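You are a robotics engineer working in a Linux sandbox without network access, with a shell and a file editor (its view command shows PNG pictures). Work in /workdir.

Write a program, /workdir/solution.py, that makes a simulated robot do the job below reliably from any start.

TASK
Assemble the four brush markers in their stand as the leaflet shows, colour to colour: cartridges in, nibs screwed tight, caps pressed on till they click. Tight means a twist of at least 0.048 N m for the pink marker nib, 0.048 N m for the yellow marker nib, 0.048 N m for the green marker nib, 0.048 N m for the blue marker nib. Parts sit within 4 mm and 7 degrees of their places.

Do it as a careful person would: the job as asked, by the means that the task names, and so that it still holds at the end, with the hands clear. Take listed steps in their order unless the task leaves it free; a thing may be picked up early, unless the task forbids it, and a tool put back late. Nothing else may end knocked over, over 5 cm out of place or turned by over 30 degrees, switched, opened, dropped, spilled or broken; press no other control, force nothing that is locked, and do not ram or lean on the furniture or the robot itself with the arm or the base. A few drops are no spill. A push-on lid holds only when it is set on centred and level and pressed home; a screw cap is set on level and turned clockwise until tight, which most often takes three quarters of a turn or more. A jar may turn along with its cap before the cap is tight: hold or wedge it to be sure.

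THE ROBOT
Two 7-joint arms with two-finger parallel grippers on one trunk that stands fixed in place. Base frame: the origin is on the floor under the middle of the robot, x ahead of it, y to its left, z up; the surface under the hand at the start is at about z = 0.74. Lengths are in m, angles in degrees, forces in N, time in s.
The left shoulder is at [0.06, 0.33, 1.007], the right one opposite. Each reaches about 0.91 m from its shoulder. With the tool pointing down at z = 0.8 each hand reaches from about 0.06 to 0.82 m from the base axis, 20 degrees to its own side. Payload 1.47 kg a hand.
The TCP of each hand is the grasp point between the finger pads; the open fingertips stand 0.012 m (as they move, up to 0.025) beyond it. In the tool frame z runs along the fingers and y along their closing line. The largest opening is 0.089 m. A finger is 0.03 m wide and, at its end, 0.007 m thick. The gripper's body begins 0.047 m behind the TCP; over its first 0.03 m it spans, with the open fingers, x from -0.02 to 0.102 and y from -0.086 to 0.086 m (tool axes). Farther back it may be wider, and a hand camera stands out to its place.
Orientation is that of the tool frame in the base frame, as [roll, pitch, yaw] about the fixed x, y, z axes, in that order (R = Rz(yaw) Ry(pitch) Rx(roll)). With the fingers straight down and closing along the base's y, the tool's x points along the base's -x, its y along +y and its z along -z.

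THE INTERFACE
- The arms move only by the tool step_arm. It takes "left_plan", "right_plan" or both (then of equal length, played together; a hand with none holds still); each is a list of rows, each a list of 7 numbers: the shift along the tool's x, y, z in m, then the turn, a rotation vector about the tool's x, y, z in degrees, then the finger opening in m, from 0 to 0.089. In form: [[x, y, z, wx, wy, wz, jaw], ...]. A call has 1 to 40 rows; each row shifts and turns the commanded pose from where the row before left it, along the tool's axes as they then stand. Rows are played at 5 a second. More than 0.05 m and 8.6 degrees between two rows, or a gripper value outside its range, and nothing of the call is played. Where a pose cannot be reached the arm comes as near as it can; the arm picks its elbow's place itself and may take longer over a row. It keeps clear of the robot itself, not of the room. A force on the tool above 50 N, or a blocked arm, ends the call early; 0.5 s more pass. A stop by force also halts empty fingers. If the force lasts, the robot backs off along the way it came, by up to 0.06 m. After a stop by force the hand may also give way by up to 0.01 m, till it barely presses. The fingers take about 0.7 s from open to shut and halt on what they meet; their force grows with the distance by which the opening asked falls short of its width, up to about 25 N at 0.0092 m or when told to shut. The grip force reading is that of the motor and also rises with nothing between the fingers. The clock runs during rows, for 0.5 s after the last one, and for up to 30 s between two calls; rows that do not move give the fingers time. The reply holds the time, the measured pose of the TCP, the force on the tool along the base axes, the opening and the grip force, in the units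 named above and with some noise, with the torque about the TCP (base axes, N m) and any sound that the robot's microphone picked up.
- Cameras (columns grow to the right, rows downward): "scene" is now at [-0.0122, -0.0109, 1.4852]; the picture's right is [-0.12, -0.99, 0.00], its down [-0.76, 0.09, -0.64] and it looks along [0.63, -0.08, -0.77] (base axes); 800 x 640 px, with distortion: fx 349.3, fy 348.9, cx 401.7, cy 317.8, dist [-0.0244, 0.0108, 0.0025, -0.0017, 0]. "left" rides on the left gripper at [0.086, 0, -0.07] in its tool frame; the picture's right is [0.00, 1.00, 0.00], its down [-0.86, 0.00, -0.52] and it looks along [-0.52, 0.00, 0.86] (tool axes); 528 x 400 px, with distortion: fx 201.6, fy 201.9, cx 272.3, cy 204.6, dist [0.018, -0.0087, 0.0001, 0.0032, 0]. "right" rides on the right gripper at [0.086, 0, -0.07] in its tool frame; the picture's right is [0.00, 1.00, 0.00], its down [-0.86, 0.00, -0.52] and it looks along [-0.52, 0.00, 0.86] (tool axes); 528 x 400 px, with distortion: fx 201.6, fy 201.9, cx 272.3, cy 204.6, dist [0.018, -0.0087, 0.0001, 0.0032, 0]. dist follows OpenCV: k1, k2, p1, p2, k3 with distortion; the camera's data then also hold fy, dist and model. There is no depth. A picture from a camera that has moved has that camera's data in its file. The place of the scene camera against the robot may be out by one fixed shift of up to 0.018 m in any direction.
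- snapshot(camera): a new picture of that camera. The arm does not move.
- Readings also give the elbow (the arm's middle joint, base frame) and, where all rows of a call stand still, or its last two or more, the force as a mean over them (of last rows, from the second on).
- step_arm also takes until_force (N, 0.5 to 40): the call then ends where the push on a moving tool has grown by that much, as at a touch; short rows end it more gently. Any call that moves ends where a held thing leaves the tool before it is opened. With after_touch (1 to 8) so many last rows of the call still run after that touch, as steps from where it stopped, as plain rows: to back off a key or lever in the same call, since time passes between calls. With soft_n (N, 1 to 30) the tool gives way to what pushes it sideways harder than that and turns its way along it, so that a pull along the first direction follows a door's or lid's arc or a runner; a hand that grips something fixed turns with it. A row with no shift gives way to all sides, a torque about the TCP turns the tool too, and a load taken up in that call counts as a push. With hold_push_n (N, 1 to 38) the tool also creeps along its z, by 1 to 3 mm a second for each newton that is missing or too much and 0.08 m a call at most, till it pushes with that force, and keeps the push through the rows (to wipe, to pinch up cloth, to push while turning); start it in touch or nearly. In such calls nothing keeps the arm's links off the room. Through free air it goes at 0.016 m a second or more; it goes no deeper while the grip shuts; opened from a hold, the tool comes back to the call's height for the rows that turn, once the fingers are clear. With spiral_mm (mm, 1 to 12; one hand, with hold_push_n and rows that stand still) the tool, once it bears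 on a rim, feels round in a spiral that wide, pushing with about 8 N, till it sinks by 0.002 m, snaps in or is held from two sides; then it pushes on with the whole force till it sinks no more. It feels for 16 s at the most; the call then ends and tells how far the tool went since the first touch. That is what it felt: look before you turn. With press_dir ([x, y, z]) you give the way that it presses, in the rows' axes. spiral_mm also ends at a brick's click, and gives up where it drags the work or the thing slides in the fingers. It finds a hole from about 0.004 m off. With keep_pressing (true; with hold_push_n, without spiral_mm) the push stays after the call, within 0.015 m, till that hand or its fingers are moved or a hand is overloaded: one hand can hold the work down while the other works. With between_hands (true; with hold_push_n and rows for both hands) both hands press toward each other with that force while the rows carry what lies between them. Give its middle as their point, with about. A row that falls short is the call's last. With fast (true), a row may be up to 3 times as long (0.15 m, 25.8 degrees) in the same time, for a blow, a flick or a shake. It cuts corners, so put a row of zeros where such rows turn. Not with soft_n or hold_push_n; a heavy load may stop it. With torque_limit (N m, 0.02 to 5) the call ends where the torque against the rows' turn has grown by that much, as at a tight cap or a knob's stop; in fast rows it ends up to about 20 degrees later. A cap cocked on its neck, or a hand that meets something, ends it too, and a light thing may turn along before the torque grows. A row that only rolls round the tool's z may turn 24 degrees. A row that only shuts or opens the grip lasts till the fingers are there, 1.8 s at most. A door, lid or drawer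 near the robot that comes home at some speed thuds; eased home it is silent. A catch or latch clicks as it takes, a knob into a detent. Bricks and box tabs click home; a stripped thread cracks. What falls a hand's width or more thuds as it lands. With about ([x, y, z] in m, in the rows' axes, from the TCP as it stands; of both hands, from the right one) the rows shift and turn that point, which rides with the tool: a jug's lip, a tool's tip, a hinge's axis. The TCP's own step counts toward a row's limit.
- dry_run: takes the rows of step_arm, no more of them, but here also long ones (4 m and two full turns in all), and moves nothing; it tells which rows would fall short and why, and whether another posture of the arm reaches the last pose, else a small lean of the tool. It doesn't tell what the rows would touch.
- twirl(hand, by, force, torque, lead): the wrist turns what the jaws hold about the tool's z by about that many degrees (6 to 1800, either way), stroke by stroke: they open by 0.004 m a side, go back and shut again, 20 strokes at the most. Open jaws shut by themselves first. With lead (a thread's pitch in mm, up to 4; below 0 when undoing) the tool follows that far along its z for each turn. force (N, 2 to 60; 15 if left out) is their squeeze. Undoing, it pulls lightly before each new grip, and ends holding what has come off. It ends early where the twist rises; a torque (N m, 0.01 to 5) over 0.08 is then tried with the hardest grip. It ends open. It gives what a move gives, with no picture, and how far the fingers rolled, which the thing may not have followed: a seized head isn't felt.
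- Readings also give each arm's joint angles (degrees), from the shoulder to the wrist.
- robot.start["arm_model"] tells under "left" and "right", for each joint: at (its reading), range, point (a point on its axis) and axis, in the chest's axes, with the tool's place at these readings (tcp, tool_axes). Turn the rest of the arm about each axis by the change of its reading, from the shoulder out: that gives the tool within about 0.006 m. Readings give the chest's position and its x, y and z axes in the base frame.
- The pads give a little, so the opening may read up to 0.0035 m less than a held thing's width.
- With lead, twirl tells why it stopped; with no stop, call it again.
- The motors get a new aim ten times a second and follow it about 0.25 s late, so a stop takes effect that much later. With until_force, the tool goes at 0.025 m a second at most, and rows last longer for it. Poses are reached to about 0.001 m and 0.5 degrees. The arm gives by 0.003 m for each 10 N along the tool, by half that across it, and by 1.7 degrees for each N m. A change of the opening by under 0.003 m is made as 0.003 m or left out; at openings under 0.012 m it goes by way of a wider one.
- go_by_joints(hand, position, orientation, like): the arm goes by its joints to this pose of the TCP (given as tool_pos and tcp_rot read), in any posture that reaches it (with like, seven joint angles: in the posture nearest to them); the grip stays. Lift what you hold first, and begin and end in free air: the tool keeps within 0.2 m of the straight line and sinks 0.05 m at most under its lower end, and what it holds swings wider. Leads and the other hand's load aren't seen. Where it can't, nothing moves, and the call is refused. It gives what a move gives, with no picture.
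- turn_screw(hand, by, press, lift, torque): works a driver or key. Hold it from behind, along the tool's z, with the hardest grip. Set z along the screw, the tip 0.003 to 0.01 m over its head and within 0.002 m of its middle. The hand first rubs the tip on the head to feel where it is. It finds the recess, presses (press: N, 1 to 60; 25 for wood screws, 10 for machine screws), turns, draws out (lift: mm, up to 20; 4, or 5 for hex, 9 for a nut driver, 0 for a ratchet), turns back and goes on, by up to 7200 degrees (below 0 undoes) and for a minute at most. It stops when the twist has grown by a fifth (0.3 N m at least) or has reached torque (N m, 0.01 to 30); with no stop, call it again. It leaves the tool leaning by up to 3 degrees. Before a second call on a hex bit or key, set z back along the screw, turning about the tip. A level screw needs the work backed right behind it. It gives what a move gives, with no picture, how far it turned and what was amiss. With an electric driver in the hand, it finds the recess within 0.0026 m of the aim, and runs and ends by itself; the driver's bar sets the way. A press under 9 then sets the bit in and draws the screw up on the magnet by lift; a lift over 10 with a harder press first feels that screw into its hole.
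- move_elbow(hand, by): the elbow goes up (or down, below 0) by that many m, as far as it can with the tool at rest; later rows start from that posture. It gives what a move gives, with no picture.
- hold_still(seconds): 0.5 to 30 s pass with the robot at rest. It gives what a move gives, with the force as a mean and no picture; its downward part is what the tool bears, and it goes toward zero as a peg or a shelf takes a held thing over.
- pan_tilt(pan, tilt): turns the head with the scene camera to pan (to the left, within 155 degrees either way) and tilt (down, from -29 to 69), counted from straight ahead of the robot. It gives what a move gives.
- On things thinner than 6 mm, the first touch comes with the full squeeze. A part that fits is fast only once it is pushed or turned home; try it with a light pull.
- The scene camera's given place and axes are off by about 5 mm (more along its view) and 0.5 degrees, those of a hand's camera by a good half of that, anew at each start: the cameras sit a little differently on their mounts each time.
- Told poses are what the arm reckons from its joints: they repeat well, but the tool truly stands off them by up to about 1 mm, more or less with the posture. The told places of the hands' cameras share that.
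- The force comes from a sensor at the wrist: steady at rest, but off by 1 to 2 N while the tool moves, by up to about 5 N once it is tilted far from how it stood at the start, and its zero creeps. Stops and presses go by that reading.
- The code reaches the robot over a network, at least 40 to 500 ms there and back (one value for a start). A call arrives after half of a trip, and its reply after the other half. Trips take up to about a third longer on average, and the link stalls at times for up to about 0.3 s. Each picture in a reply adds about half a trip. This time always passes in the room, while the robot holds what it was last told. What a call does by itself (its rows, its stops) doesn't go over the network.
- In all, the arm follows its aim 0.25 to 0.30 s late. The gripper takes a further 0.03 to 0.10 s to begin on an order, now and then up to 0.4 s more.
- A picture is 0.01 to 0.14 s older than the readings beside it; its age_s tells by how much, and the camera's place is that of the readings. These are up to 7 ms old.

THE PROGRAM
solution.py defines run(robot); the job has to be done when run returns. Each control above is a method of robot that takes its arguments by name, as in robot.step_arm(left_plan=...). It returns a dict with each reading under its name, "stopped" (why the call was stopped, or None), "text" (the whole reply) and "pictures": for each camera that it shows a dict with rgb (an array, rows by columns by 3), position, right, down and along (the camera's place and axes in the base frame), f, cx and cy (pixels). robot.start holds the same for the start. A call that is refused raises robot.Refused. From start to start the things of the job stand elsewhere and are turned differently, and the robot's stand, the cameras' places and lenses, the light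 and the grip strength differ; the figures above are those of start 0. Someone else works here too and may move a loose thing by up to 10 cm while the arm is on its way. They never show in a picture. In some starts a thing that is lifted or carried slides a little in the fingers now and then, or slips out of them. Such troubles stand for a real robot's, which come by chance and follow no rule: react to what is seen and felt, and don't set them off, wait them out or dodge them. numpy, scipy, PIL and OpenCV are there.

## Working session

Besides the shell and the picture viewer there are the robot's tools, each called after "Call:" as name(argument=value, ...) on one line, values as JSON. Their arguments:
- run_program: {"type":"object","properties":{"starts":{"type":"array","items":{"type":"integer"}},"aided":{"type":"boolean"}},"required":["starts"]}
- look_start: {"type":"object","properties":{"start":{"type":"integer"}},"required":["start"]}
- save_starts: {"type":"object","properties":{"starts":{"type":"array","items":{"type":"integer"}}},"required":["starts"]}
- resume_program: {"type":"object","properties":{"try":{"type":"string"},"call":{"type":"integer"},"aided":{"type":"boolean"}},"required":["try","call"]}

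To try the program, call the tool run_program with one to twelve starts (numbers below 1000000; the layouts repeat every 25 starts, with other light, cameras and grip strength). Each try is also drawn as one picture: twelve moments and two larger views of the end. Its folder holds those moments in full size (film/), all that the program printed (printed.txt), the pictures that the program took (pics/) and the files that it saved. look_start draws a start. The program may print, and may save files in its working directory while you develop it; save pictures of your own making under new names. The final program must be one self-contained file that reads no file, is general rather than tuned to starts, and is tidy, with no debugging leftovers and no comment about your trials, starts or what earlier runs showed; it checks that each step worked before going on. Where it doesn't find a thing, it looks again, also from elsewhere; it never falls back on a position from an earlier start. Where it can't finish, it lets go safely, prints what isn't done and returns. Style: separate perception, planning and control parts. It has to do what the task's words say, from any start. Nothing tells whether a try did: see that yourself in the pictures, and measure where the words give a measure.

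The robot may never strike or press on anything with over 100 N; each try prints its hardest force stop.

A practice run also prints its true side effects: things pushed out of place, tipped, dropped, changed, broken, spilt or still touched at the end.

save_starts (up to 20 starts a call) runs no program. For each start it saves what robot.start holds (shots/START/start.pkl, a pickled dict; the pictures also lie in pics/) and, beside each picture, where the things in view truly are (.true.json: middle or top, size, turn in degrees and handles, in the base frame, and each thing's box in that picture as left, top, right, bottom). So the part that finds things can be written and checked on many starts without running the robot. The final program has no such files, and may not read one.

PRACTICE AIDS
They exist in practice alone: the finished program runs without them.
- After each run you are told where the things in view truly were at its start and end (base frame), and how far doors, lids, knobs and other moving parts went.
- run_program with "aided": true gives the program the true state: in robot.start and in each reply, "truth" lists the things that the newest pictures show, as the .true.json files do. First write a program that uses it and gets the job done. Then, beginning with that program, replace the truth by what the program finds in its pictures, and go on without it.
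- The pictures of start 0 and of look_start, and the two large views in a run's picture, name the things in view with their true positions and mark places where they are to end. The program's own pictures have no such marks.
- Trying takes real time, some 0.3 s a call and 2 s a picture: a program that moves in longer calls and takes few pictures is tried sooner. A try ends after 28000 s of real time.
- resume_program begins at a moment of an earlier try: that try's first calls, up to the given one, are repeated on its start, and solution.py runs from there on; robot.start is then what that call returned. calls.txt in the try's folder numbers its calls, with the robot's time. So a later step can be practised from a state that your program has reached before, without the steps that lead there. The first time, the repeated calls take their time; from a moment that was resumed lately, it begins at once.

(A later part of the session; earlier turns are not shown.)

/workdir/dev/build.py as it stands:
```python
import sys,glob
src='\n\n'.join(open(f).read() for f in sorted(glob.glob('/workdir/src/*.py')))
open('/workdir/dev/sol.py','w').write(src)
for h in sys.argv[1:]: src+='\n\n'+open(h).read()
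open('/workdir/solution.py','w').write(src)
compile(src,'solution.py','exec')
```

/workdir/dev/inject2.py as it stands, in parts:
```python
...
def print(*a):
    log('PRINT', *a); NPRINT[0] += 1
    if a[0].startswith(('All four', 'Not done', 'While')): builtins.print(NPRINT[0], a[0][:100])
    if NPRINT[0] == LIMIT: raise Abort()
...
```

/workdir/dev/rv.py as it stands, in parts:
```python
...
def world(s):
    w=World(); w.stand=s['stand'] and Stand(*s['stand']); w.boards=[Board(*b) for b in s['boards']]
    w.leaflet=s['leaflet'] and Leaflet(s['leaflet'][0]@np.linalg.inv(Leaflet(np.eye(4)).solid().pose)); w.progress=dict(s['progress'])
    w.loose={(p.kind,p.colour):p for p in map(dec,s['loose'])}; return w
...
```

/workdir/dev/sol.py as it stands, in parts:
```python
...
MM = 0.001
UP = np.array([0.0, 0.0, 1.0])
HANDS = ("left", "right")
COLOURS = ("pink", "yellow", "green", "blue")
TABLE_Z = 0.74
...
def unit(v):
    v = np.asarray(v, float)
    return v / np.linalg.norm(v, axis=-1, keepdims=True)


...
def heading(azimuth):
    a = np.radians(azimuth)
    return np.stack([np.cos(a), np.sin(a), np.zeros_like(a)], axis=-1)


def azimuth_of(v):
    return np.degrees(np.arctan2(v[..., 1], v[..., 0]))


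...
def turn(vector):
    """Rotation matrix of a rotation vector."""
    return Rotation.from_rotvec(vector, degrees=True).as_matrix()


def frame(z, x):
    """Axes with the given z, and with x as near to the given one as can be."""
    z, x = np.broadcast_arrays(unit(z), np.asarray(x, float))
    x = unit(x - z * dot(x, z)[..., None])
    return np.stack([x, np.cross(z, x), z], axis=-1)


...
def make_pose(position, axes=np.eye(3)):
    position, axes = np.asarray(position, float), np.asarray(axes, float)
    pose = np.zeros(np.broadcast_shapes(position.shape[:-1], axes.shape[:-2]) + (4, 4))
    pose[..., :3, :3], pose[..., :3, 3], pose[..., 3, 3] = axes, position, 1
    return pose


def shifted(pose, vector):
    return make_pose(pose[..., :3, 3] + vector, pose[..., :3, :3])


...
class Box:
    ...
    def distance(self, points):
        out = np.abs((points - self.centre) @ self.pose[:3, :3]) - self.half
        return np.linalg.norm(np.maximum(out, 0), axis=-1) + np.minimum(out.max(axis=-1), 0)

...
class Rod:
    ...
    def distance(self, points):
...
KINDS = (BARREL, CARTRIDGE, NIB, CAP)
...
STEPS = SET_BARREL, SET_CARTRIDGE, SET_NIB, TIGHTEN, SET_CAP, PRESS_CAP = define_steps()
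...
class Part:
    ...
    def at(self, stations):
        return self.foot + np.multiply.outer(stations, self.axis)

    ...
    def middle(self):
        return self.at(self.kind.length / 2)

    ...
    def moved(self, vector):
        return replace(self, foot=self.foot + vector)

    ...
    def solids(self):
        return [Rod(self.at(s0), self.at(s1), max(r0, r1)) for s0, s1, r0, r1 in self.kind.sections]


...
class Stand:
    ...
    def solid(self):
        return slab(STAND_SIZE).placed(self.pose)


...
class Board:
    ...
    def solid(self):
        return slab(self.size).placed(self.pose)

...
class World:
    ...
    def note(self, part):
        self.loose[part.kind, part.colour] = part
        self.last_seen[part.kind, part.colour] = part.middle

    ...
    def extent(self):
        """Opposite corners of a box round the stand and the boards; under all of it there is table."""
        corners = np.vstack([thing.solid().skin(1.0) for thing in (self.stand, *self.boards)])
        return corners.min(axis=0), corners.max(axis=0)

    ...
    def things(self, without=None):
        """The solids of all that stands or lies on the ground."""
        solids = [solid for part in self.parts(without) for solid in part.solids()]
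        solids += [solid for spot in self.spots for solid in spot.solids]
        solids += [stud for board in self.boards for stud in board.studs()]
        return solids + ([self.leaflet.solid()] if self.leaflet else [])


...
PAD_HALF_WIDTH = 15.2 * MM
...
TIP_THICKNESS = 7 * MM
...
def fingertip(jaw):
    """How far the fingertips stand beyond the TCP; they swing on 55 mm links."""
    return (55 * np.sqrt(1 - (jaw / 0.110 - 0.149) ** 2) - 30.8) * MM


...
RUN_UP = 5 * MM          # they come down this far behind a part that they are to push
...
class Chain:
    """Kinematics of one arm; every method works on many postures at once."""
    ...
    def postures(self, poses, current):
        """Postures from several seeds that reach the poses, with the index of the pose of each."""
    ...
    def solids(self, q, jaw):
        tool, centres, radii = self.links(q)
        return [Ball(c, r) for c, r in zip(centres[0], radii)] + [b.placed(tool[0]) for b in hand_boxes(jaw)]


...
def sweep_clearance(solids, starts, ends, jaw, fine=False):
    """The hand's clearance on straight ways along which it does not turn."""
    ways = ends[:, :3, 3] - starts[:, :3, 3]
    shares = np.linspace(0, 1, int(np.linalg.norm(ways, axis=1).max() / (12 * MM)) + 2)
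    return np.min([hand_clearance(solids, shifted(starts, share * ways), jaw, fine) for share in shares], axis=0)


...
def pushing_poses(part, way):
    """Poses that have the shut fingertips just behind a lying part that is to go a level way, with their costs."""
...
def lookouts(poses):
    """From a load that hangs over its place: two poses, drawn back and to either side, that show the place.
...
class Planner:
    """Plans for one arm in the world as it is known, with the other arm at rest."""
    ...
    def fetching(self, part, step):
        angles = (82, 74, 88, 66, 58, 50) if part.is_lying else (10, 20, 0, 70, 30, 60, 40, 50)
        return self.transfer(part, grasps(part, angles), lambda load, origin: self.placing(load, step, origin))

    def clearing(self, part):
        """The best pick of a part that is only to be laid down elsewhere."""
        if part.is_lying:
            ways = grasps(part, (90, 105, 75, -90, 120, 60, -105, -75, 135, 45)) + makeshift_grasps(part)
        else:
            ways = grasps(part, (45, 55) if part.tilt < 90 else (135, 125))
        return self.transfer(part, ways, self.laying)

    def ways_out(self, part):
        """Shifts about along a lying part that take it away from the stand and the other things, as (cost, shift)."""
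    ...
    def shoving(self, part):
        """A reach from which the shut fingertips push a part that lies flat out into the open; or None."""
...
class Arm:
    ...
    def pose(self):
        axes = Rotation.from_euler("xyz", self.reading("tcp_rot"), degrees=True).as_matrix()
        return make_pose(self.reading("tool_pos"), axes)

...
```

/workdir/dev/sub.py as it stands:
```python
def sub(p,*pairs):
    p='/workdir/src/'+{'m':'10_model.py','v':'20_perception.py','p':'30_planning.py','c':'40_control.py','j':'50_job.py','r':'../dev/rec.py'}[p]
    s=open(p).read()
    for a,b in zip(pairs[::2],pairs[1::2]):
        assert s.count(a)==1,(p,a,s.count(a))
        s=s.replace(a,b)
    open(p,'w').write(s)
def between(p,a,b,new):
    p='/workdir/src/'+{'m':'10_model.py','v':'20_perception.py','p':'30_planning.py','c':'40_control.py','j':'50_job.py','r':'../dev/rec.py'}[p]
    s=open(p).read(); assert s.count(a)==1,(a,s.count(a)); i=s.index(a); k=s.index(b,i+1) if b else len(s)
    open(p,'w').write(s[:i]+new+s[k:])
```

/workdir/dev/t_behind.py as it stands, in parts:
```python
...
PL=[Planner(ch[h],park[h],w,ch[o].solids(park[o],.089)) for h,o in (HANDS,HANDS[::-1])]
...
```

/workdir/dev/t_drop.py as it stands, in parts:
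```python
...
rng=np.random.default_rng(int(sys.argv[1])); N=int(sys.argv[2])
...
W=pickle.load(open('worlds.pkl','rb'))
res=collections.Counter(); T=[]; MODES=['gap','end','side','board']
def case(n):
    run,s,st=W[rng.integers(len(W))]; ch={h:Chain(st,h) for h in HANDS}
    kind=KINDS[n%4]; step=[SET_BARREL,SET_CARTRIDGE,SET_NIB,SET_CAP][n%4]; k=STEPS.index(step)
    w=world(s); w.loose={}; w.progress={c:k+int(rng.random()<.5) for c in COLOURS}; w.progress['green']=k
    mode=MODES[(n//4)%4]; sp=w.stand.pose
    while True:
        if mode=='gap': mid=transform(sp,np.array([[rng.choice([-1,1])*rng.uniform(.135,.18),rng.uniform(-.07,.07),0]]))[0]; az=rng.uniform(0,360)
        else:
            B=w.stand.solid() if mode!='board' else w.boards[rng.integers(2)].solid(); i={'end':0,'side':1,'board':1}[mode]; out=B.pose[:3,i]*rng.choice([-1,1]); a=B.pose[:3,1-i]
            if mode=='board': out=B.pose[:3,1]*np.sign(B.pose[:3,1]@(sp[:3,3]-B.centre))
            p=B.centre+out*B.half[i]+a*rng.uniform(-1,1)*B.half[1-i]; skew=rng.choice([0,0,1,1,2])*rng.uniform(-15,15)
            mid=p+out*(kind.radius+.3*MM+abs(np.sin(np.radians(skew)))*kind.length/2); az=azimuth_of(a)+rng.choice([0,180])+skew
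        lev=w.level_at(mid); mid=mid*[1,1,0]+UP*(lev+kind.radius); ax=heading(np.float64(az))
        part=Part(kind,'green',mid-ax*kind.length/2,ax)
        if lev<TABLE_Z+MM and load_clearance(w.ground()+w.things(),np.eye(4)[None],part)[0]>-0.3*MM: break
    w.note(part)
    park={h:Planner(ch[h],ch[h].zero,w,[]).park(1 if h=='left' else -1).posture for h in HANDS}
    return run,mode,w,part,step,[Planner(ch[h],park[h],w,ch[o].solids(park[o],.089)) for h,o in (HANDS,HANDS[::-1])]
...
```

```bash
cd /workdir/dev; python3 build.py; (python3 t_drop.py 5 192 v > /tmp/d_old.txt 2>&1 &) ; sleep 8; cat > /tmp/e.py <<'E'
import sys; sys.path.insert(0,'/workdir/dev')
from sub import sub, between
between('p','def pushing_poses(part, way):','def lookouts(poses):','''def pushing_poses(part, way):
    """Poses that have the shut fingertips just behind a lying part that is to go a level way, with their costs.

    The fingers may lean to either side and, with their flat back to the part, point a little along the way.
    """
    rear, poses, costs = min(part.at(np.array([0, part.kind.length])), key=lambda end: end @ way), [], []
    stances = [(0, 0), (180, 0), *itertools.product((90, 270), (0, 18, 34))]
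    for (roll, pitch), lean in itertools.product(stances, (0, -8, 8, -16, 16, -26, 26)):
        axes = turn(way * lean) @ turn(np.cross(way, UP) * pitch) @ frame(-UP, turn(UP * roll) @ way)
        across = unit(np.cross(axes[:, 2], way))
        half_depth, half_width = (TIP_THICKNESS, PAD_HALF_WIDTH) if roll % 180 else (PAD_HALF_WIDTH, TIP_THICKNESS)
        droop = np.abs(axes[2, :2]) @ [PAD_HALF_WIDTH, TIP_THICKNESS]     # of the tips' lowest corner
        for aside in np.linspace(-1, 1, 5) * (half_width - 2 * MM):
            contact = rear + UP * part.kind.radius / 2 - way * (half_depth + RUN_UP) + across * aside
            overhang = (contact[2] - droop - part.lowest - 2.5 * MM) / -axes[2, 2]
            if overhang > MM + half_depth * np.sin(np.radians(pitch)):
                tips = contact + (axes[:, 2] - way * (axes[:, 2] @ way)) * overhang
                poses.append(make_pose(tips - axes[:, 2] * fingertip(0.0), axes))
                costs.append((abs(lean) + pitch) / 16 + abs(aside) / half_width + (half_width < half_depth))
    return np.reshape(poses, (-1, 4, 4)), np.array(costs)


''')
E
python3 /tmp/e.py; python3 build.py; cat >> t_behind.py <<'E'
import time
for P in PL:
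    t=time.time(); r=P.shoving(part); print(r and (r.cost,r.shift*1000,r.pose.round(3),r.posture), time.time()-t)
E
python3 t_behind.py | grep -v '^[567]\.5'; python3 t_drop.py 5 192 v > /tmp/d_new.txt 2>&1; cat /tmp/d_old.txt /tmp/d_new.txt
```

```text
leaflet [ 0.84 -0.    0.74] -0.4383135173305729 boards [(array([ 0.66, -0.3 ,  0.75]), True), (array([0.65, 0.31, 0.76]), False)] (array([ 0.5 , -0.44,  0.74]), array([0.82, 0.44, 0.78]))
2.78 [  8.36 -79.56   0.  ] 244 free 17 reach 168 both 6
2.72 [ 7.82 49.38  0.  ] 244 free 8 reach 86 both 0
2.66 [  9.54 -49.08   0.  ] 244 free 10 reach 176 both 5
2.8 [18.12 67.61  0.  ] 244 free 1 reach 98 both 0
2.62 [  38.01 -124.32    0.  ] 244 free 0 reach 184 both 0
(np.float64(7.818652668286168), array([ 10.49, -53.99,   0.  ]), array([[ 0.98,  0.18,  0.06,  0.74],
       [ 0.19, -0.93, -0.3 ,  0.11],
       [ 0.  ,  0.31, -0.95,  0.77],
       [ 0.  ,  0.  ,  0.  ,  1.  ]]), array([10.43, 57.4 ,  5.06, 66.27, 15.91, 50.08, 14.3 ])) 1.8528776168823242
None 1.8276488780975342
105 board cartridge in stand frame [138. -58.] -104 x 0.46 gap [347, 12]
323 side nib in stand frame [-53.  64.] -12 x 0.74 gap [131, 226]
117 board cartridge in stand frame [-210.  113.] -100 x 0.78 gap [369, 15]
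gap {'fetch': 30, 'clear': 11, 'ends': 4, 'neck': 1, 'shove': 2}
end {'ends': 17, 'shove': 16, 'clear': 8, 'fetch': 7}
side {'ends': 37, 'clear': 4, 'fetch': 5, None: 1, 'shove': 1}
board {'fetch': 12, 'ends': 20, 'clear': 10, 'shove': 4, None: 2}
1.946020022229168 6.847596426999999
105 board cartridge in stand frame [138. -58.] -104 x 0.46 gap [347, 12]
117 board cartridge in stand frame [-210.  113.] -100 x 0.78 gap [369, 15]
gap {'fetch': 30, 'clear': 11, 'ends': 4, 'neck': 1, 'shove': 2}
end {'ends': 17, 'shove': 16, 'clear': 8, 'fetch': 7}
side {'ends': 37, 'clear': 4, 'fetch': 5, 'shove': 2}
board {'fetch': 12, 'ends': 20, 'clear': 10, 'shove': 4, None: 2}
2.117390319161457 8.702811734999997
```

```bash
cd /workdir/dev; cat mkresume.py; cat resume.py | head -40
```

```text
"""python3 mkresume.py RUN 'text in log' [n]: hook that restores the job's state at the first scene picture after that log line."""
from rv import *
import sys,re,base64
run,text=sys.argv[1:3]
L=open(f'../runs/{run}/log.txt').read().split('\n')
i=next(k for k,l in enumerate(L) if text in l); j=next(k for k in range(i,len(L)) if 'scene survey' in L[k])
shot=int(L[j].split()[1]); call=int(next(re.match(r'  #(\d+)',L[k]) for k in range(j,0,-1) if L[k].startswith('  #')).group(1))
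S=shots(run); s=S[shot]; st=pickle.load(open(f'../runs/{run}/start.pkl','rb'))
cams={h:next((x['mount'],x['gains']) for x in S[6:] if x['cam']==h) for h in HANDS}
sc=S[0]; seen=find_stand(View(sc['pic'],camera_pose(sc['pic']),white_balance(sc['pic'])),None)
data=dict(start={k:st[k] for k in('arm_model','chest position','chest axes')},cams=cams,stand=s['stand'],boards=s['boards'],leaflet=s['leaflet'],progress=s['progress'],shift=(S[6]['stand'][0]-seen.pose)[:3,3]*[1,1,0])
open('resume.py','w').write(f'''import base64
DATA = pickle.loads(base64.b64decode({base64.b64encode(pickle.dumps(data))!r}))
LIMIT = 6
_ci = Chain.__init__
Chain.__init__ = lambda self, start, hand: _ci(self, DATA['start'], hand)
_init3 = Job.__init__
def _job3(self, robot):
    _init3(self, robot); w = self.world
    w.stand = Stand(*DATA['stand']); w.boards = [Board(*b) for b in DATA['boards']]; w.leaflet = Leaflet(DATA['leaflet'][0] @ np.linalg.inv(Leaflet(np.eye(4)).solid().pose)); w.progress = DATA['progress']
    self.scene_shift = DATA['shift']; pickle.dump(DATA['start'], open('start.pkl', 'wb'))
    for a in self.arms: a.mount, a.gains = DATA['cams'][a.hand]; a.parked = True
Job.__init__ = _job3
_sv = Job.survey; FIRST = [1]
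def _survey(self):
    _sv(self)
    if FIRST: FIRST.pop(); self.inspect()
Job.survey = _survey
_wk = Job.work; DONE = []
def _work3(self, step, colour):
    _wk(self, step, colour); DONE.append(1); builtins.print('done', step.name, colour)
    if len(DONE) >= {sys.argv[3] if len(sys.argv)>3 else 1}: raise Abort()
Job.work = _work3
''')
print('call',call,'shot',shot,s['progress'])
import base64
DATA = pickle.loads(base64.b64decode(b'gASVWwcAAAAAAAB9lCiMCWFybV9tb2RlbJR9lCiMBGxlZnSUfZQojAJhdJRdlChHQDjFHrhR64VHP+HrhR64UexHQCG9cKPXCj1HQFvK4UeuFHtHv7mZmZmZmZpHQFERR64UeuFHwGJJmZmZmZpljAVyYW5nZZRdlChdlChHwGXgAAAAAABHQGXgAAAAAABlXZQoR8BdAAAAAAAAR0BdgAAAAAAAZV2UKEfAZeAAAAAAAEdAZeAAAAAAAGVdlChHwAgAAAAAAABHQGagAAAAAABlXZQoR8Bl4AAAAAAAR0Bl4AAAAAAAZV2UKEfAV8AAAAAAAEdAZkAAAAAAAGVdlChHwGXgAAAAAABHQGXgAAAAAABlZYwFcG9pbnSUXZQoXZQoRz+uuFHrhR64Rz/VHrhR64UfRwAAAAAAAAAAZV2UKEc/rrhR64UeuEc/1R64UeuFH0cAAAAAAAAAAGVdlChHP7AGjbi6xxFHP9ULDye7L+xHP9LAgxJul41lXZQoRz+7NnoPkJa8Rz/TLkjopx3nRz/SuFHrhR64ZV2UKEc/2UeuFHrhSEc/u4UeuFHrhUc/zmz0HyEtd2VdlChHP9lHrhR64UhHP7uFHrhR64VHP85s9B8hLXdlXZQoRz/dVMmF8G9pRz+wt4A0bcXWRz/CAnUlRgqmZWWMBGF4aXOUXZQoXZQoRwAAAAAAAAAARwAAAAAAAAAAR7/wAAAAAAAAZV2UKEc/2tDlYEGJN0c/7Q5WBBiTdUcAAAAAAAAAAGVdlChHv4IFvAGjbi9HP3DLKV6eGwlHv/AAAAAAAABlXZQoRz/hul41P3zuRz/qo9cKPXCkR79Yk3S8an76ZV2UKEe/6L08NhE0BUc/4HyEtdzGP0c/16+36Q/5cmVdlChHP+G/SH/LkjpHP+qgkC3gDRtHPxo24uscQy1lXZQoR78aNuLrHEMtRwAAAAAAAAAARz/wAAAAAAAAZWWMBnNsaWRlc5RdlCiJiYmJiYmJZYwDdGNwlF2UKEc/3VTJhfBvaUc/sLeANG3F1ke/gqMFUyYXwmWMCXRvb2xfYXhlc5RdlChdlChHv/AAAAAAAABHvzOpKjBVMmFHvxo24uscQy1lXZQoR78zqSowVTJhRz/wAAAAAAAARwAAAAAAAAAAZV2UKEc/Gjbi6xxDLUcAAAAAAAAAAEe/8AAAAAAAAGVldYwFcmlnaHSUfZQoaAVdlChHQFL1wo9cKPZHwEvmZmZmZmZHwEMI9cKPXClHQF8Ao9cKPXFHwD+1wo9cKPZHQFnBR64UeuFHwGD3Cj1wo9dlaAddlChdlChHwGXgAAAAAABHQGXgAAAAAABlXZQoR8BdAAAAAAAAR0BdgAAAAAAAZV2UKEfAZeAAAAAAAEdAZeAAAAAAAGVdlChHwAgAAAAAAABHQGagAAAAAABlXZQoR8Bl4AAAAAAAR0Bl4AAAAAAAZV2UKEfAV8AAAAAAAEdAZkAAAAAAAGVdlChHwGXgAAAAAABHQGXgAAAAAABlZWgQXZQoXZQoRz+uuFHrhR64R7/VHrhR64UfRwAAAAAAAAAAZV2UKEc/rrhR64UeuEe/1R64UeuFH0cAAAAAAAAAAGVdlChHP0bwBo24usdHv+IUeuFHrhRHP8UU47zTWoZlXZQoRz+jWoWHk92YR7/hnOB19v0iRz/JdY4hllK9ZV2UKEc/0txdY4hllUe/1t4A0bcXWUc/1ckdFOO802VdlChHP9LcXWOIZZVHv9beANG3F1lHP9XJHRTjvNNlXZQoRz/WWu5jH4oJR7/TfO2RaHKwRz/PJ7sv7FbWZWVoGV2UKF2UKEcAAAAAAAAAAEcAAAAAAAAAAEc/8AAAAAAAAGVdlChHv+8G9pRGc4JHP89SVGCqZMNHAAAAAAAAAABlXZQoR7/J6D5CWu5jR7/pqfvnbItERz/h++dsi0OWZV2UKEe/5bZFocr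Ag0c/4OscQyylekc/4FK9PDYRNGVdlChHP+Za7mMfiglHP+W7L+xW1dBHP8zZ6D5CWu5lXZQoR7/mSowVTJhfRz/m9PDYRNAUR79i13MY/FBIZV2UKEc/W9pRGc4HX0e/Wjbi6xxDLUe/8AAAAAAAAGVlaCJdlCiJiYmJiYmJZWgkXZQoRz/WX9itq59WR7/TgDRtxdY5Rz+39itq59VnZWgmXZQoXZQoR7/wAAAAAAAARz9hNATqSowVR79b2lEZzgdfZV2UKEc/YTQE6kqMFUc/8AAAAAAAAEe/Wjbi6xxDLWVdlChHP1vaURnOB19Hv1o24uscQy1Hv/AAAAAAAABlZXV1jA5jaGVzdCBwb3NpdGlvbpRdlChHvxo24uscQy1Hvxo24uscQy1HP/AcQyylenhljApjaGVzdCBheGVzlF2UKF2UKEc/8AAAAAAAAEcAAAAAAAAAAEcAAAAAAAAAAGVdlChHAAAAAAAAAABHP/AAAAAAAABHAAAAAAAAAABlXZQoRwAAAAAAAAAARwAAAAAAAAAARz/wAAAAAAAAZWV1Lg=='))
LIMIT = 7
_ci = Chain.__init__
Chain.__init__ = lambda self, start, hand: _ci(self, DATA, hand)
_init3 = Job.__init__
def _job3(self, robot):
    _init3(self, robot); pickle.dump(DATA, open('start.pkl', 'wb'))
Job.__init__ = _job3
_ns = note_scene
def note_scene(view, world):
    if not world.stand and _ns(view, world): world.progress = dict(zip(COLOURS, (2,2,1,1)))
    return _ns(view, world)
_sv = Job.survey; FIRST = [1]
def _survey(self):
    _sv(self)
    if FIRST: FIRST.pop(); self.inspect()
Job.survey = _survey
_wk = Job.work; DONE = []
def _work3(self, step, colour):
    _wk(self, step, colour); DONE.append(1); builtins.print('done', step.name, colour)
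    if len(DONE) >= 1: raise Abort()
Job.work = _work3
```

```bash
cd /workdir/dev; python3 mkresume.py 039_start340 'INJECT cap' 2; python3 build.py rec.py resume.py
```

```text
call 1150 shot 122 {'pink': 4, 'yellow': 4, 'green': 4, 'blue': 4}
```

Call:
resume_program(try="039_start340", call=1150, aided=true)

```text
start 340: the program ran to its end; ended at 1958 s after 301 calls; force stops 0; side effects: none; picture: runs/040_start340/film.png
truly, at the start (base frame, m): marker stand middle [0.668, -0.005, 0.759], turned -90.0 degrees; pink marker barrel middle [0.708, 0.335, 0.785], turned -90.0 degrees; pink ink cartridge middle [0.593, 0.275, 0.775], turned -90.0 degrees; yellow marker barrel middle [0.708, 0.215, 0.785], turned -90.0 degrees; yellow ink cartridge middle [0.593, 0.335, 0.775], turned -90.0 degrees; green marker barrel middle [0.708, 0.395, 0.785], turned -90.0 degrees; green ink cartridge middle [0.593, 0.215, 0.775], turned -90.0 degrees; blue marker barrel middle [0.708, 0.275, 0.785], turned -90.0 degrees; blue ink cartridge middle [0.593, 0.395, 0.775], turned -90.0 degrees; pink marker nib middle [0.552, -0.314, 0.759], turned -91.0 degrees; pink marker cap middle [0.562, -0.379, 0.759], turned -136.0 degrees; yellow marker nib middle [0.575, -0.247, 0.759], turned -147.0 degrees; yellow marker cap middle [0.643, -0.392, 0.759], turned 113.0 degrees; green marker nib middle [0.764, -0.235, 0.759], turned -113.0 degrees; green marker cap middle [0.78, -0.392, 0.759], turned -4.0 degrees; blue marker nib middle [0.587, -0.313, 0.759], turned -95.0 degrees
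truly, at the end (base frame, m): marker stand middle [0.668, -0.005, 0.759], turned -90.0 degrees; pink marker barrel middle [0.676, 0.091, 0.793], turned -116.0 degrees; yellow marker barrel middle [0.676, 0.027, 0.793], turned -108.0 degrees; green marker barrel middle [0.676, -0.037, 0.793], turned 81.0 degrees; blue marker barrel middle [0.676, -0.101, 0.793], turned -155.0 degrees; pink marker nib middle [0.676, 0.091, 0.858], turned -173.0 degrees; pink marker cap middle [0.731, 0.025, 0.75], turned -16.0 degrees; yellow marker nib middle [0.676, 0.027, 0.858], turned -135.0 degrees; yellow marker cap middle [0.676, 0.027, 0.876], turned 172.0 degrees; green marker nib middle [0.676, -0.037, 0.858], turned -178.0 degrees; green marker cap middle [0.676, -0.037, 0.876], turned -107.0 degrees; blue marker nib middle [0.676, -0.101, 0.858], turned 161.0 degrees; blue marker cap middle [0.688, -0.35, 0.759], turned 127.0 degrees
Setback at 'cap set on', pink: there is no way to take the pink cap.
Setback at 'cap set on', pink: there is no way to take the pink cap.
done cap set on yellow
done cap set on green
Not done: pink: cap set on; pink: cap pressed home; yellow: cap pressed home; green: cap set on; green: cap pr
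```

```bash
cd /workdir/runs/040_start340; grep -vE '^  #|shot|steps_seen|measure_stand' log.txt | cut -c1-230 | head -50; grep -A22 '^> shove' log.txt | grep '^  #' | head -16 | cut -c1-200
```

```text
> withdraw  0.0
> survey 
> inspect 
> add_part  cap set on pink
> look_round 
> look_for  cap pink [729.2  68.5 752.5] False 50
= note_parts [] 1.1s
> look_for  cap pink [732.   65.2 751. ] False -50
= note_parts [<pink cap [728.8  70.7 750.2] tilt 89.2 az -89 err [0.8 0.7 0.2]>] 0.7s
= fetching None 0.2s
= fetching None 0.2s
> make_handy  <pink cap [728.8  70.7 750.2] tilt 89.2 az -89 err [0.8 0.7 0.2]>
= clearing None 0.4s
= clearing None 0.4s
> shove  <pink cap [728.8  70.7 750.2] tilt 89.2 az -89 err [0.8 0.7 0.2]>
= shoving <reach cost 8.1 tilt 18 xaz 11 jaw 0 q [10 57  5 66 16 50 15] > 1.6s
> look_for  cap pink [740.   16.2 750.2] False 0
= note_parts [] 0.4s
> look_round 
> look_for  cap pink [730.4  22.8 752.5] False 50
= note_parts [] 1.1s
> look_for  cap pink [ 669.  -123.7  790.5]  50
= note_parts [] 0.1s
> look_for  cap pink [889.6 208.  752.5] False 50
= note_parts [] 0.0s
> look_for  cap pink [731.1  20.3 751. ] False -50
= note_parts [<pink cap [731.6  27.6 749.6] tilt 90.7 az -105 err [ 0.6  2.6 -0.4]>] 1.1s
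= fetching None 0.2s
= fetching None 0.3s
> make_handy  <pink cap [731.6  27.6 749.6] tilt 90.7 az -105 err [ 0.6  2.6 -0.4]>
= clearing None 0.5s
= clearing None 0.5s
> shove  <pink cap [731.6  27.6 749.6] tilt 90.7 az -105 err [ 0.6  2.6 -0.4]>
= shoving None 2.2s
= shoving None 2.3s
PRINT Setback at 'cap set on', pink: there is no way to take the pink cap.
> withdraw  0.0
> survey 
> inspect 
> add_part  cap set on pink
> look_round 
> look_for  cap pink [731.1  26.7 752.5] False 50
= note_parts [<pink cap [731.5  24.7 749.9] tilt 89.9 az -106 err [ 0.5 -0.3 -0.1]>] 1.1s
= fetching None 0.2s
= fetching None 0.2s
> make_handy  <pink cap [731.5  24.7 749.9] tilt 89.9 az -106 err [ 0.5 -0.3 -0.1]>
= clearing None 0.4s
= clearing None 0.4s
> shove  <pink cap [731.5  24.7 749.9] tilt 89.9 az -106 err [ 0.5 -0.3 -0.1]>
= shoving None 2.1s
  #58 1642.8 st l n1 [ 330.5  520.3 1029.7] q [-52 -38  11 142  12  67 -26] F [0.6, -0.8, 0.5] T [0.13, 0.1, 0.03] w 0.0   
  #59 1645.0 go l n0 [ 511.2  466.8 1050.2] q [-31  -9   9 116  12  65 -11] F [0.6, -0.8, 0.3] T [0.13, 0.1, 0.01] w 0.0 dq 0  
  #60 1647.1 go l n0 [670.3 327.7 994.1] q [-10  20   7  90  14  63   3] F [0.7, -1.2, 0.5] T [0.19, 0.12, -0.01] w 0.0 dq 0  
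  #61 1648.4 go l n0 [737.3 115.2 867.5] q [10 50  5 64 14 60 18] F [0.2, -1.0, 0.8] T [0.17, 0.03, 0.0] w 0.0 dq 0  
  #62 1652.2 st l n12f [737.4 112.5 811.8] q [10 54  5 66 15 54 16] F [0.2, -1.0, 0.0] T [0.15, 0.03, 0.0] w 0.0   
  #63 1654.4 st l n8f [737.3 114.3 775.5] q [10 56  6 67 15 50 14] F [0.5, -0.8, 0.7] T [0.16, 0.08, -0.02] w 0.0   
  #64 1655.3 st l n2f [738.1 113.1 766.5] q [10 58  6 66 15 50 15] F [0.3, -0.9, 0.7] T [0.16, 0.04, 0.0] w 0.0   
  #65 1658.3 st l n12f [748.7  59.2 767. ] q [15 65  5 52 14 55 21] F [0.4, -0.7, 0.7] T [0.13, 0.06, -0.01] w 0.0   
  #66 1660.0 st l n5 [748.8  58.8 867.2] q [15 58  5 48 13 65 24] F [0.4, -0.8, 0.9] T [0.15, 0.07, -0.02] w 0.0   
  #67 1661.5 st l n1 [748.7  58.7 867.1] q [15 58  5 48 13 65 24] F [0.4, -0.8, 0.7] T [0.15, 0.06, -0.01] w 0.0887   
  #68 1663.1 go l n0 [682.5  77.1 990.4] q [16 28  0 81 23 58 11] F [0.3, -0.7, 0.6] T [0.14, 0.06, -0.01] w 0.0887 dq 0  
  #69 1664.4 go l n0 [652.6  29.8 949.8] q [ 42  24 -20  97  30  39   6] F [0.5, -1.1, 0.9] T [0.18, 0.11, 0.01] w 0.0887 dq 2  
  #70 1665.7 go l n0 [623.7  34.5 949.4] q [ 69  20 -43 114  36  20   0] F [0.9, -0.7, 0.6] T [0.11, 0.15, 0.01] w 0.0887 dq 2  
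  #71 1667.1 go l n0 [587.   76.7 959.7] q [ 98  17 -67 131  44   1  -6] F [0.5, -0.3, 0.6] T [0.04, 0.11, 0.0] w 0.0887 dq 2  
  #72 1668.4 go l n0 [613.7  47.3 918.4] q [ 80  29 -45 125  46 -12  -6] F [0.8, -0.5, 0.4] T [0.04, 0.09, 0.03] w 0.0887 dq 13  
  #73 1669.8 go l n0 [610.7  56.  819.5] q [ 56  40 -13 114  71 -28 -30] F [0.8, -0.3, 0.6] T [0.03, 0.11, 0.04] w 0.0887 dq 1  
```

```bash
cd /workdir/dev; cat > t_chain.py <<'E'
"""Parts behind the stand: does a chain of shoves end in a pick?"""
import sys,os
exec(open('t_drop.py').read().split('def case')[0])
def case(n):
    run,s,st=W[n%len(W)]; ch={h:Chain(st,h) for h in HANDS}
    j=1+n%3; kind=KINDS[j]; step=[SET_BARREL,SET_CARTRIDGE,SET_NIB,SET_CAP][j]; k=STEPS.index(step)
    w=world(s); w.loose={}; w.progress={c:k+int(rng.random()<.5) for c in COLOURS}; w.progress['green']=k
    B=w.stand.solid(); out=B.pose[:3,1]*np.sign(B.pose[0,1]); a=B.pose[:3,0]
    skew=rng.choice([0,0,1,2])*rng.uniform(-15,15)
    mid=B.centre+out*(B.half[1]+kind.radius+rng.choice([.3,2,10])*MM+abs(np.sin(np.radians(skew)))*kind.length/2)+a*rng.uniform(-1,1)*B.half[0]
    mid=mid*[1,1,0]+UP*(TABLE_Z+kind.radius); ax=heading(np.float64(azimuth_of(a)+rng.choice([0,180])+skew))
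    part=Part(kind,'green',mid-ax*kind.length/2,ax); w.note(part)
    park={h:Planner(ch[h],ch[h].zero,w,[]).park(1 if h=='left' else -1).posture for h in HANDS}
    return run,w,part,step,lambda:[Planner(ch[h],park[h],w,ch[o].solids(park[o],.089)) for h,o in (HANDS,HANDS[::-1])]
for n in range(N):
    run,w,part,step,mk=case(n); t=time.process_time(); how=None; x0=part.middle
    for k in range(5):
        PL=sorted(mk(),key=lambda P:np.linalg.norm(part.middle-P.chain.shoulder))
        if any(P.fetching(part,step) or P.clearing(part) for P in PL): how=k; break
        r=next((r for r in (P.shoving(part) for P in PL) if r),None)
        if not r: break
        part=part.moved(r.shift-unit(r.shift)*RUN_UP); w.note(part)
    T.append(time.process_time()-t); res[how]+=1
    if how is None: print(run[-3:],part.kind.name,(x0*1000).round(),'shoves',k,(part.middle*1000).round())
print(dict(res),np.mean(T),np.max(T))
E
python3 build.py; (python3 t_chain.py 1 81 > /tmp/c_new.txt 2>&1 &); sleep 6; cp sol.py /tmp/sol_new.py; cat src_038/*.py > sol.py; python3 t_chain.py 1 81 > /tmp/c_old.txt 2>&1; sleep 45; python3 build.py; cat /tmp/c_old.txt /tmp/c_new.txt; nproc
```

```text
106 cartridge [ 528. -111.  745.] shoves 0 [ 528. -111.  745.]
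301 cartridge [762.  77. 745.] shoves 0 [762.  77. 745.]
323 cap [741. -84. 750.] shoves 0 [741. -84. 750.]
335 cap [705. -17. 750.] shoves 0 [705. -17. 750.]
100 cartridge [ 562. -214.  745.] shoves 0 [ 562. -214.  745.]
323 cap [733.  18. 750.] shoves 0 [733.  18. 750.]
301 cartridge [743. -38. 745.] shoves 0 [743. -38. 745.]
323 cap [731. -80. 750.] shoves 0 [731. -80. 750.]
{0: 69, None: 8, 1: 4} 1.9685069150617278 9.706369636000005
106 cartridge [ 528. -111.  745.] shoves 0 [ 528. -111.  745.]
301 cartridge [762.  77. 745.] shoves 0 [762.  77. 745.]
100 cartridge [ 562. -214.  745.] shoves 0 [ 562. -214.  745.]
323 cap [733.  18. 750.] shoves 0 [733.  18. 750.]
301 cartridge [743. -38. 745.] shoves 0 [743. -38. 745.]
323 cap [731. -80. 750.] shoves 0 [731. -80. 750.]
{0: 69, None: 6, 1: 5, 2: 1} 2.2233604075555564 15.185961475000006
2
```

```bash
cd /workdir/dev; cat > t_c2.py <<'E'
import sys
sys.argv=['x','1','81']
exec(open('t_chain.py').read().split('for n in range(N)')[0])
for n in range(N):
    run,w,part,step,mk=case(n)
    if not any(np.linalg.norm(part.middle[:2]*1000-p)<2 for p in ([528,-111],[562,-214])): continue
    print(run,part.middle*1000,azimuth_of(part.axis),'stand',w.stand.pose[:3,3]*1000,azimuth_of(w.stand.pose[:3,0]),'leaflet',w.leaflet.pose[:3,3]*1000,w.extent(),w.progress, w.stand.solid().distance(part.middle))
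    for P in mk():
        solids=P.ground+w.things(without=part)
        for cost,shift in P.ways_out(part):
            starts,costs=pushing_poses(part,unit(shift)); sh=shift+unit(shift)*RUN_UP
            room=sweep_clearance(solids,starts,shifted(starts,sh),0.0,True)
            q,idx=P.chain.postures(starts,P.posture)
            print(round(cost,2),shift*1000,len(starts),'free',(room>1.5*MM).sum(),np.sort(room)[-3:]*1000,'reach',len(set(idx)),'both',len(set(idx)&set(np.flatnonzero(room>1.5*MM))))
E
python3 t_c2.py
```

```text
024_start106 [ 528.28 -110.66  745.25] -97.70459076373466 stand [481.98  18.89 777.97] -97.70459076373466 leaflet [689.55  38.93 740.  ] (array([ 0.35, -0.39,  0.74]), array([0.65, 0.49, 0.78])) {'pink': 1, 'yellow': 1, 'green': 1, 'blue': 1} 0.01525027552986298
024_start100 [ 561.86 -214.46  745.25] -96.12875751840953 stand [522.47 -79.74 778.01] -96.12875751840953 leaflet [745.1  -79.91 740.  ] (array([ 0.4 , -0.51,  0.74]), array([0.7 , 0.38, 0.78])) {'pink': 1, 'yellow': 2, 'green': 1, 'blue': 1} 0.005550188985593868
```

```bash
cd /workdir/dev; python3 build.py; awk 'length>120' sol.py; python3 -m pyflakes ../solution.py 2>&1 | head; grep -nE 'open\(|pickle|truth|imwrite|import ' ../solution.py; rm -rf src_041; cp -r ../src src_041; cp ../solution.py good_041.py; md5sum ../solution.py; wc -l ../solution.py
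```

```text
python3.13: No module named pyflakes
7:import collections
8:import contextlib
9:import copy
10:import functools
11:import itertools
12:from dataclasses import dataclass, field, replace
14:import cv2
15:import numpy as np
16:from scipy import ndimage
17:from scipy.spatial.transform import Rotation
067d3caf74c872c960df9db7e1b837ab  ../solution.py
2534 ../solution.py
```

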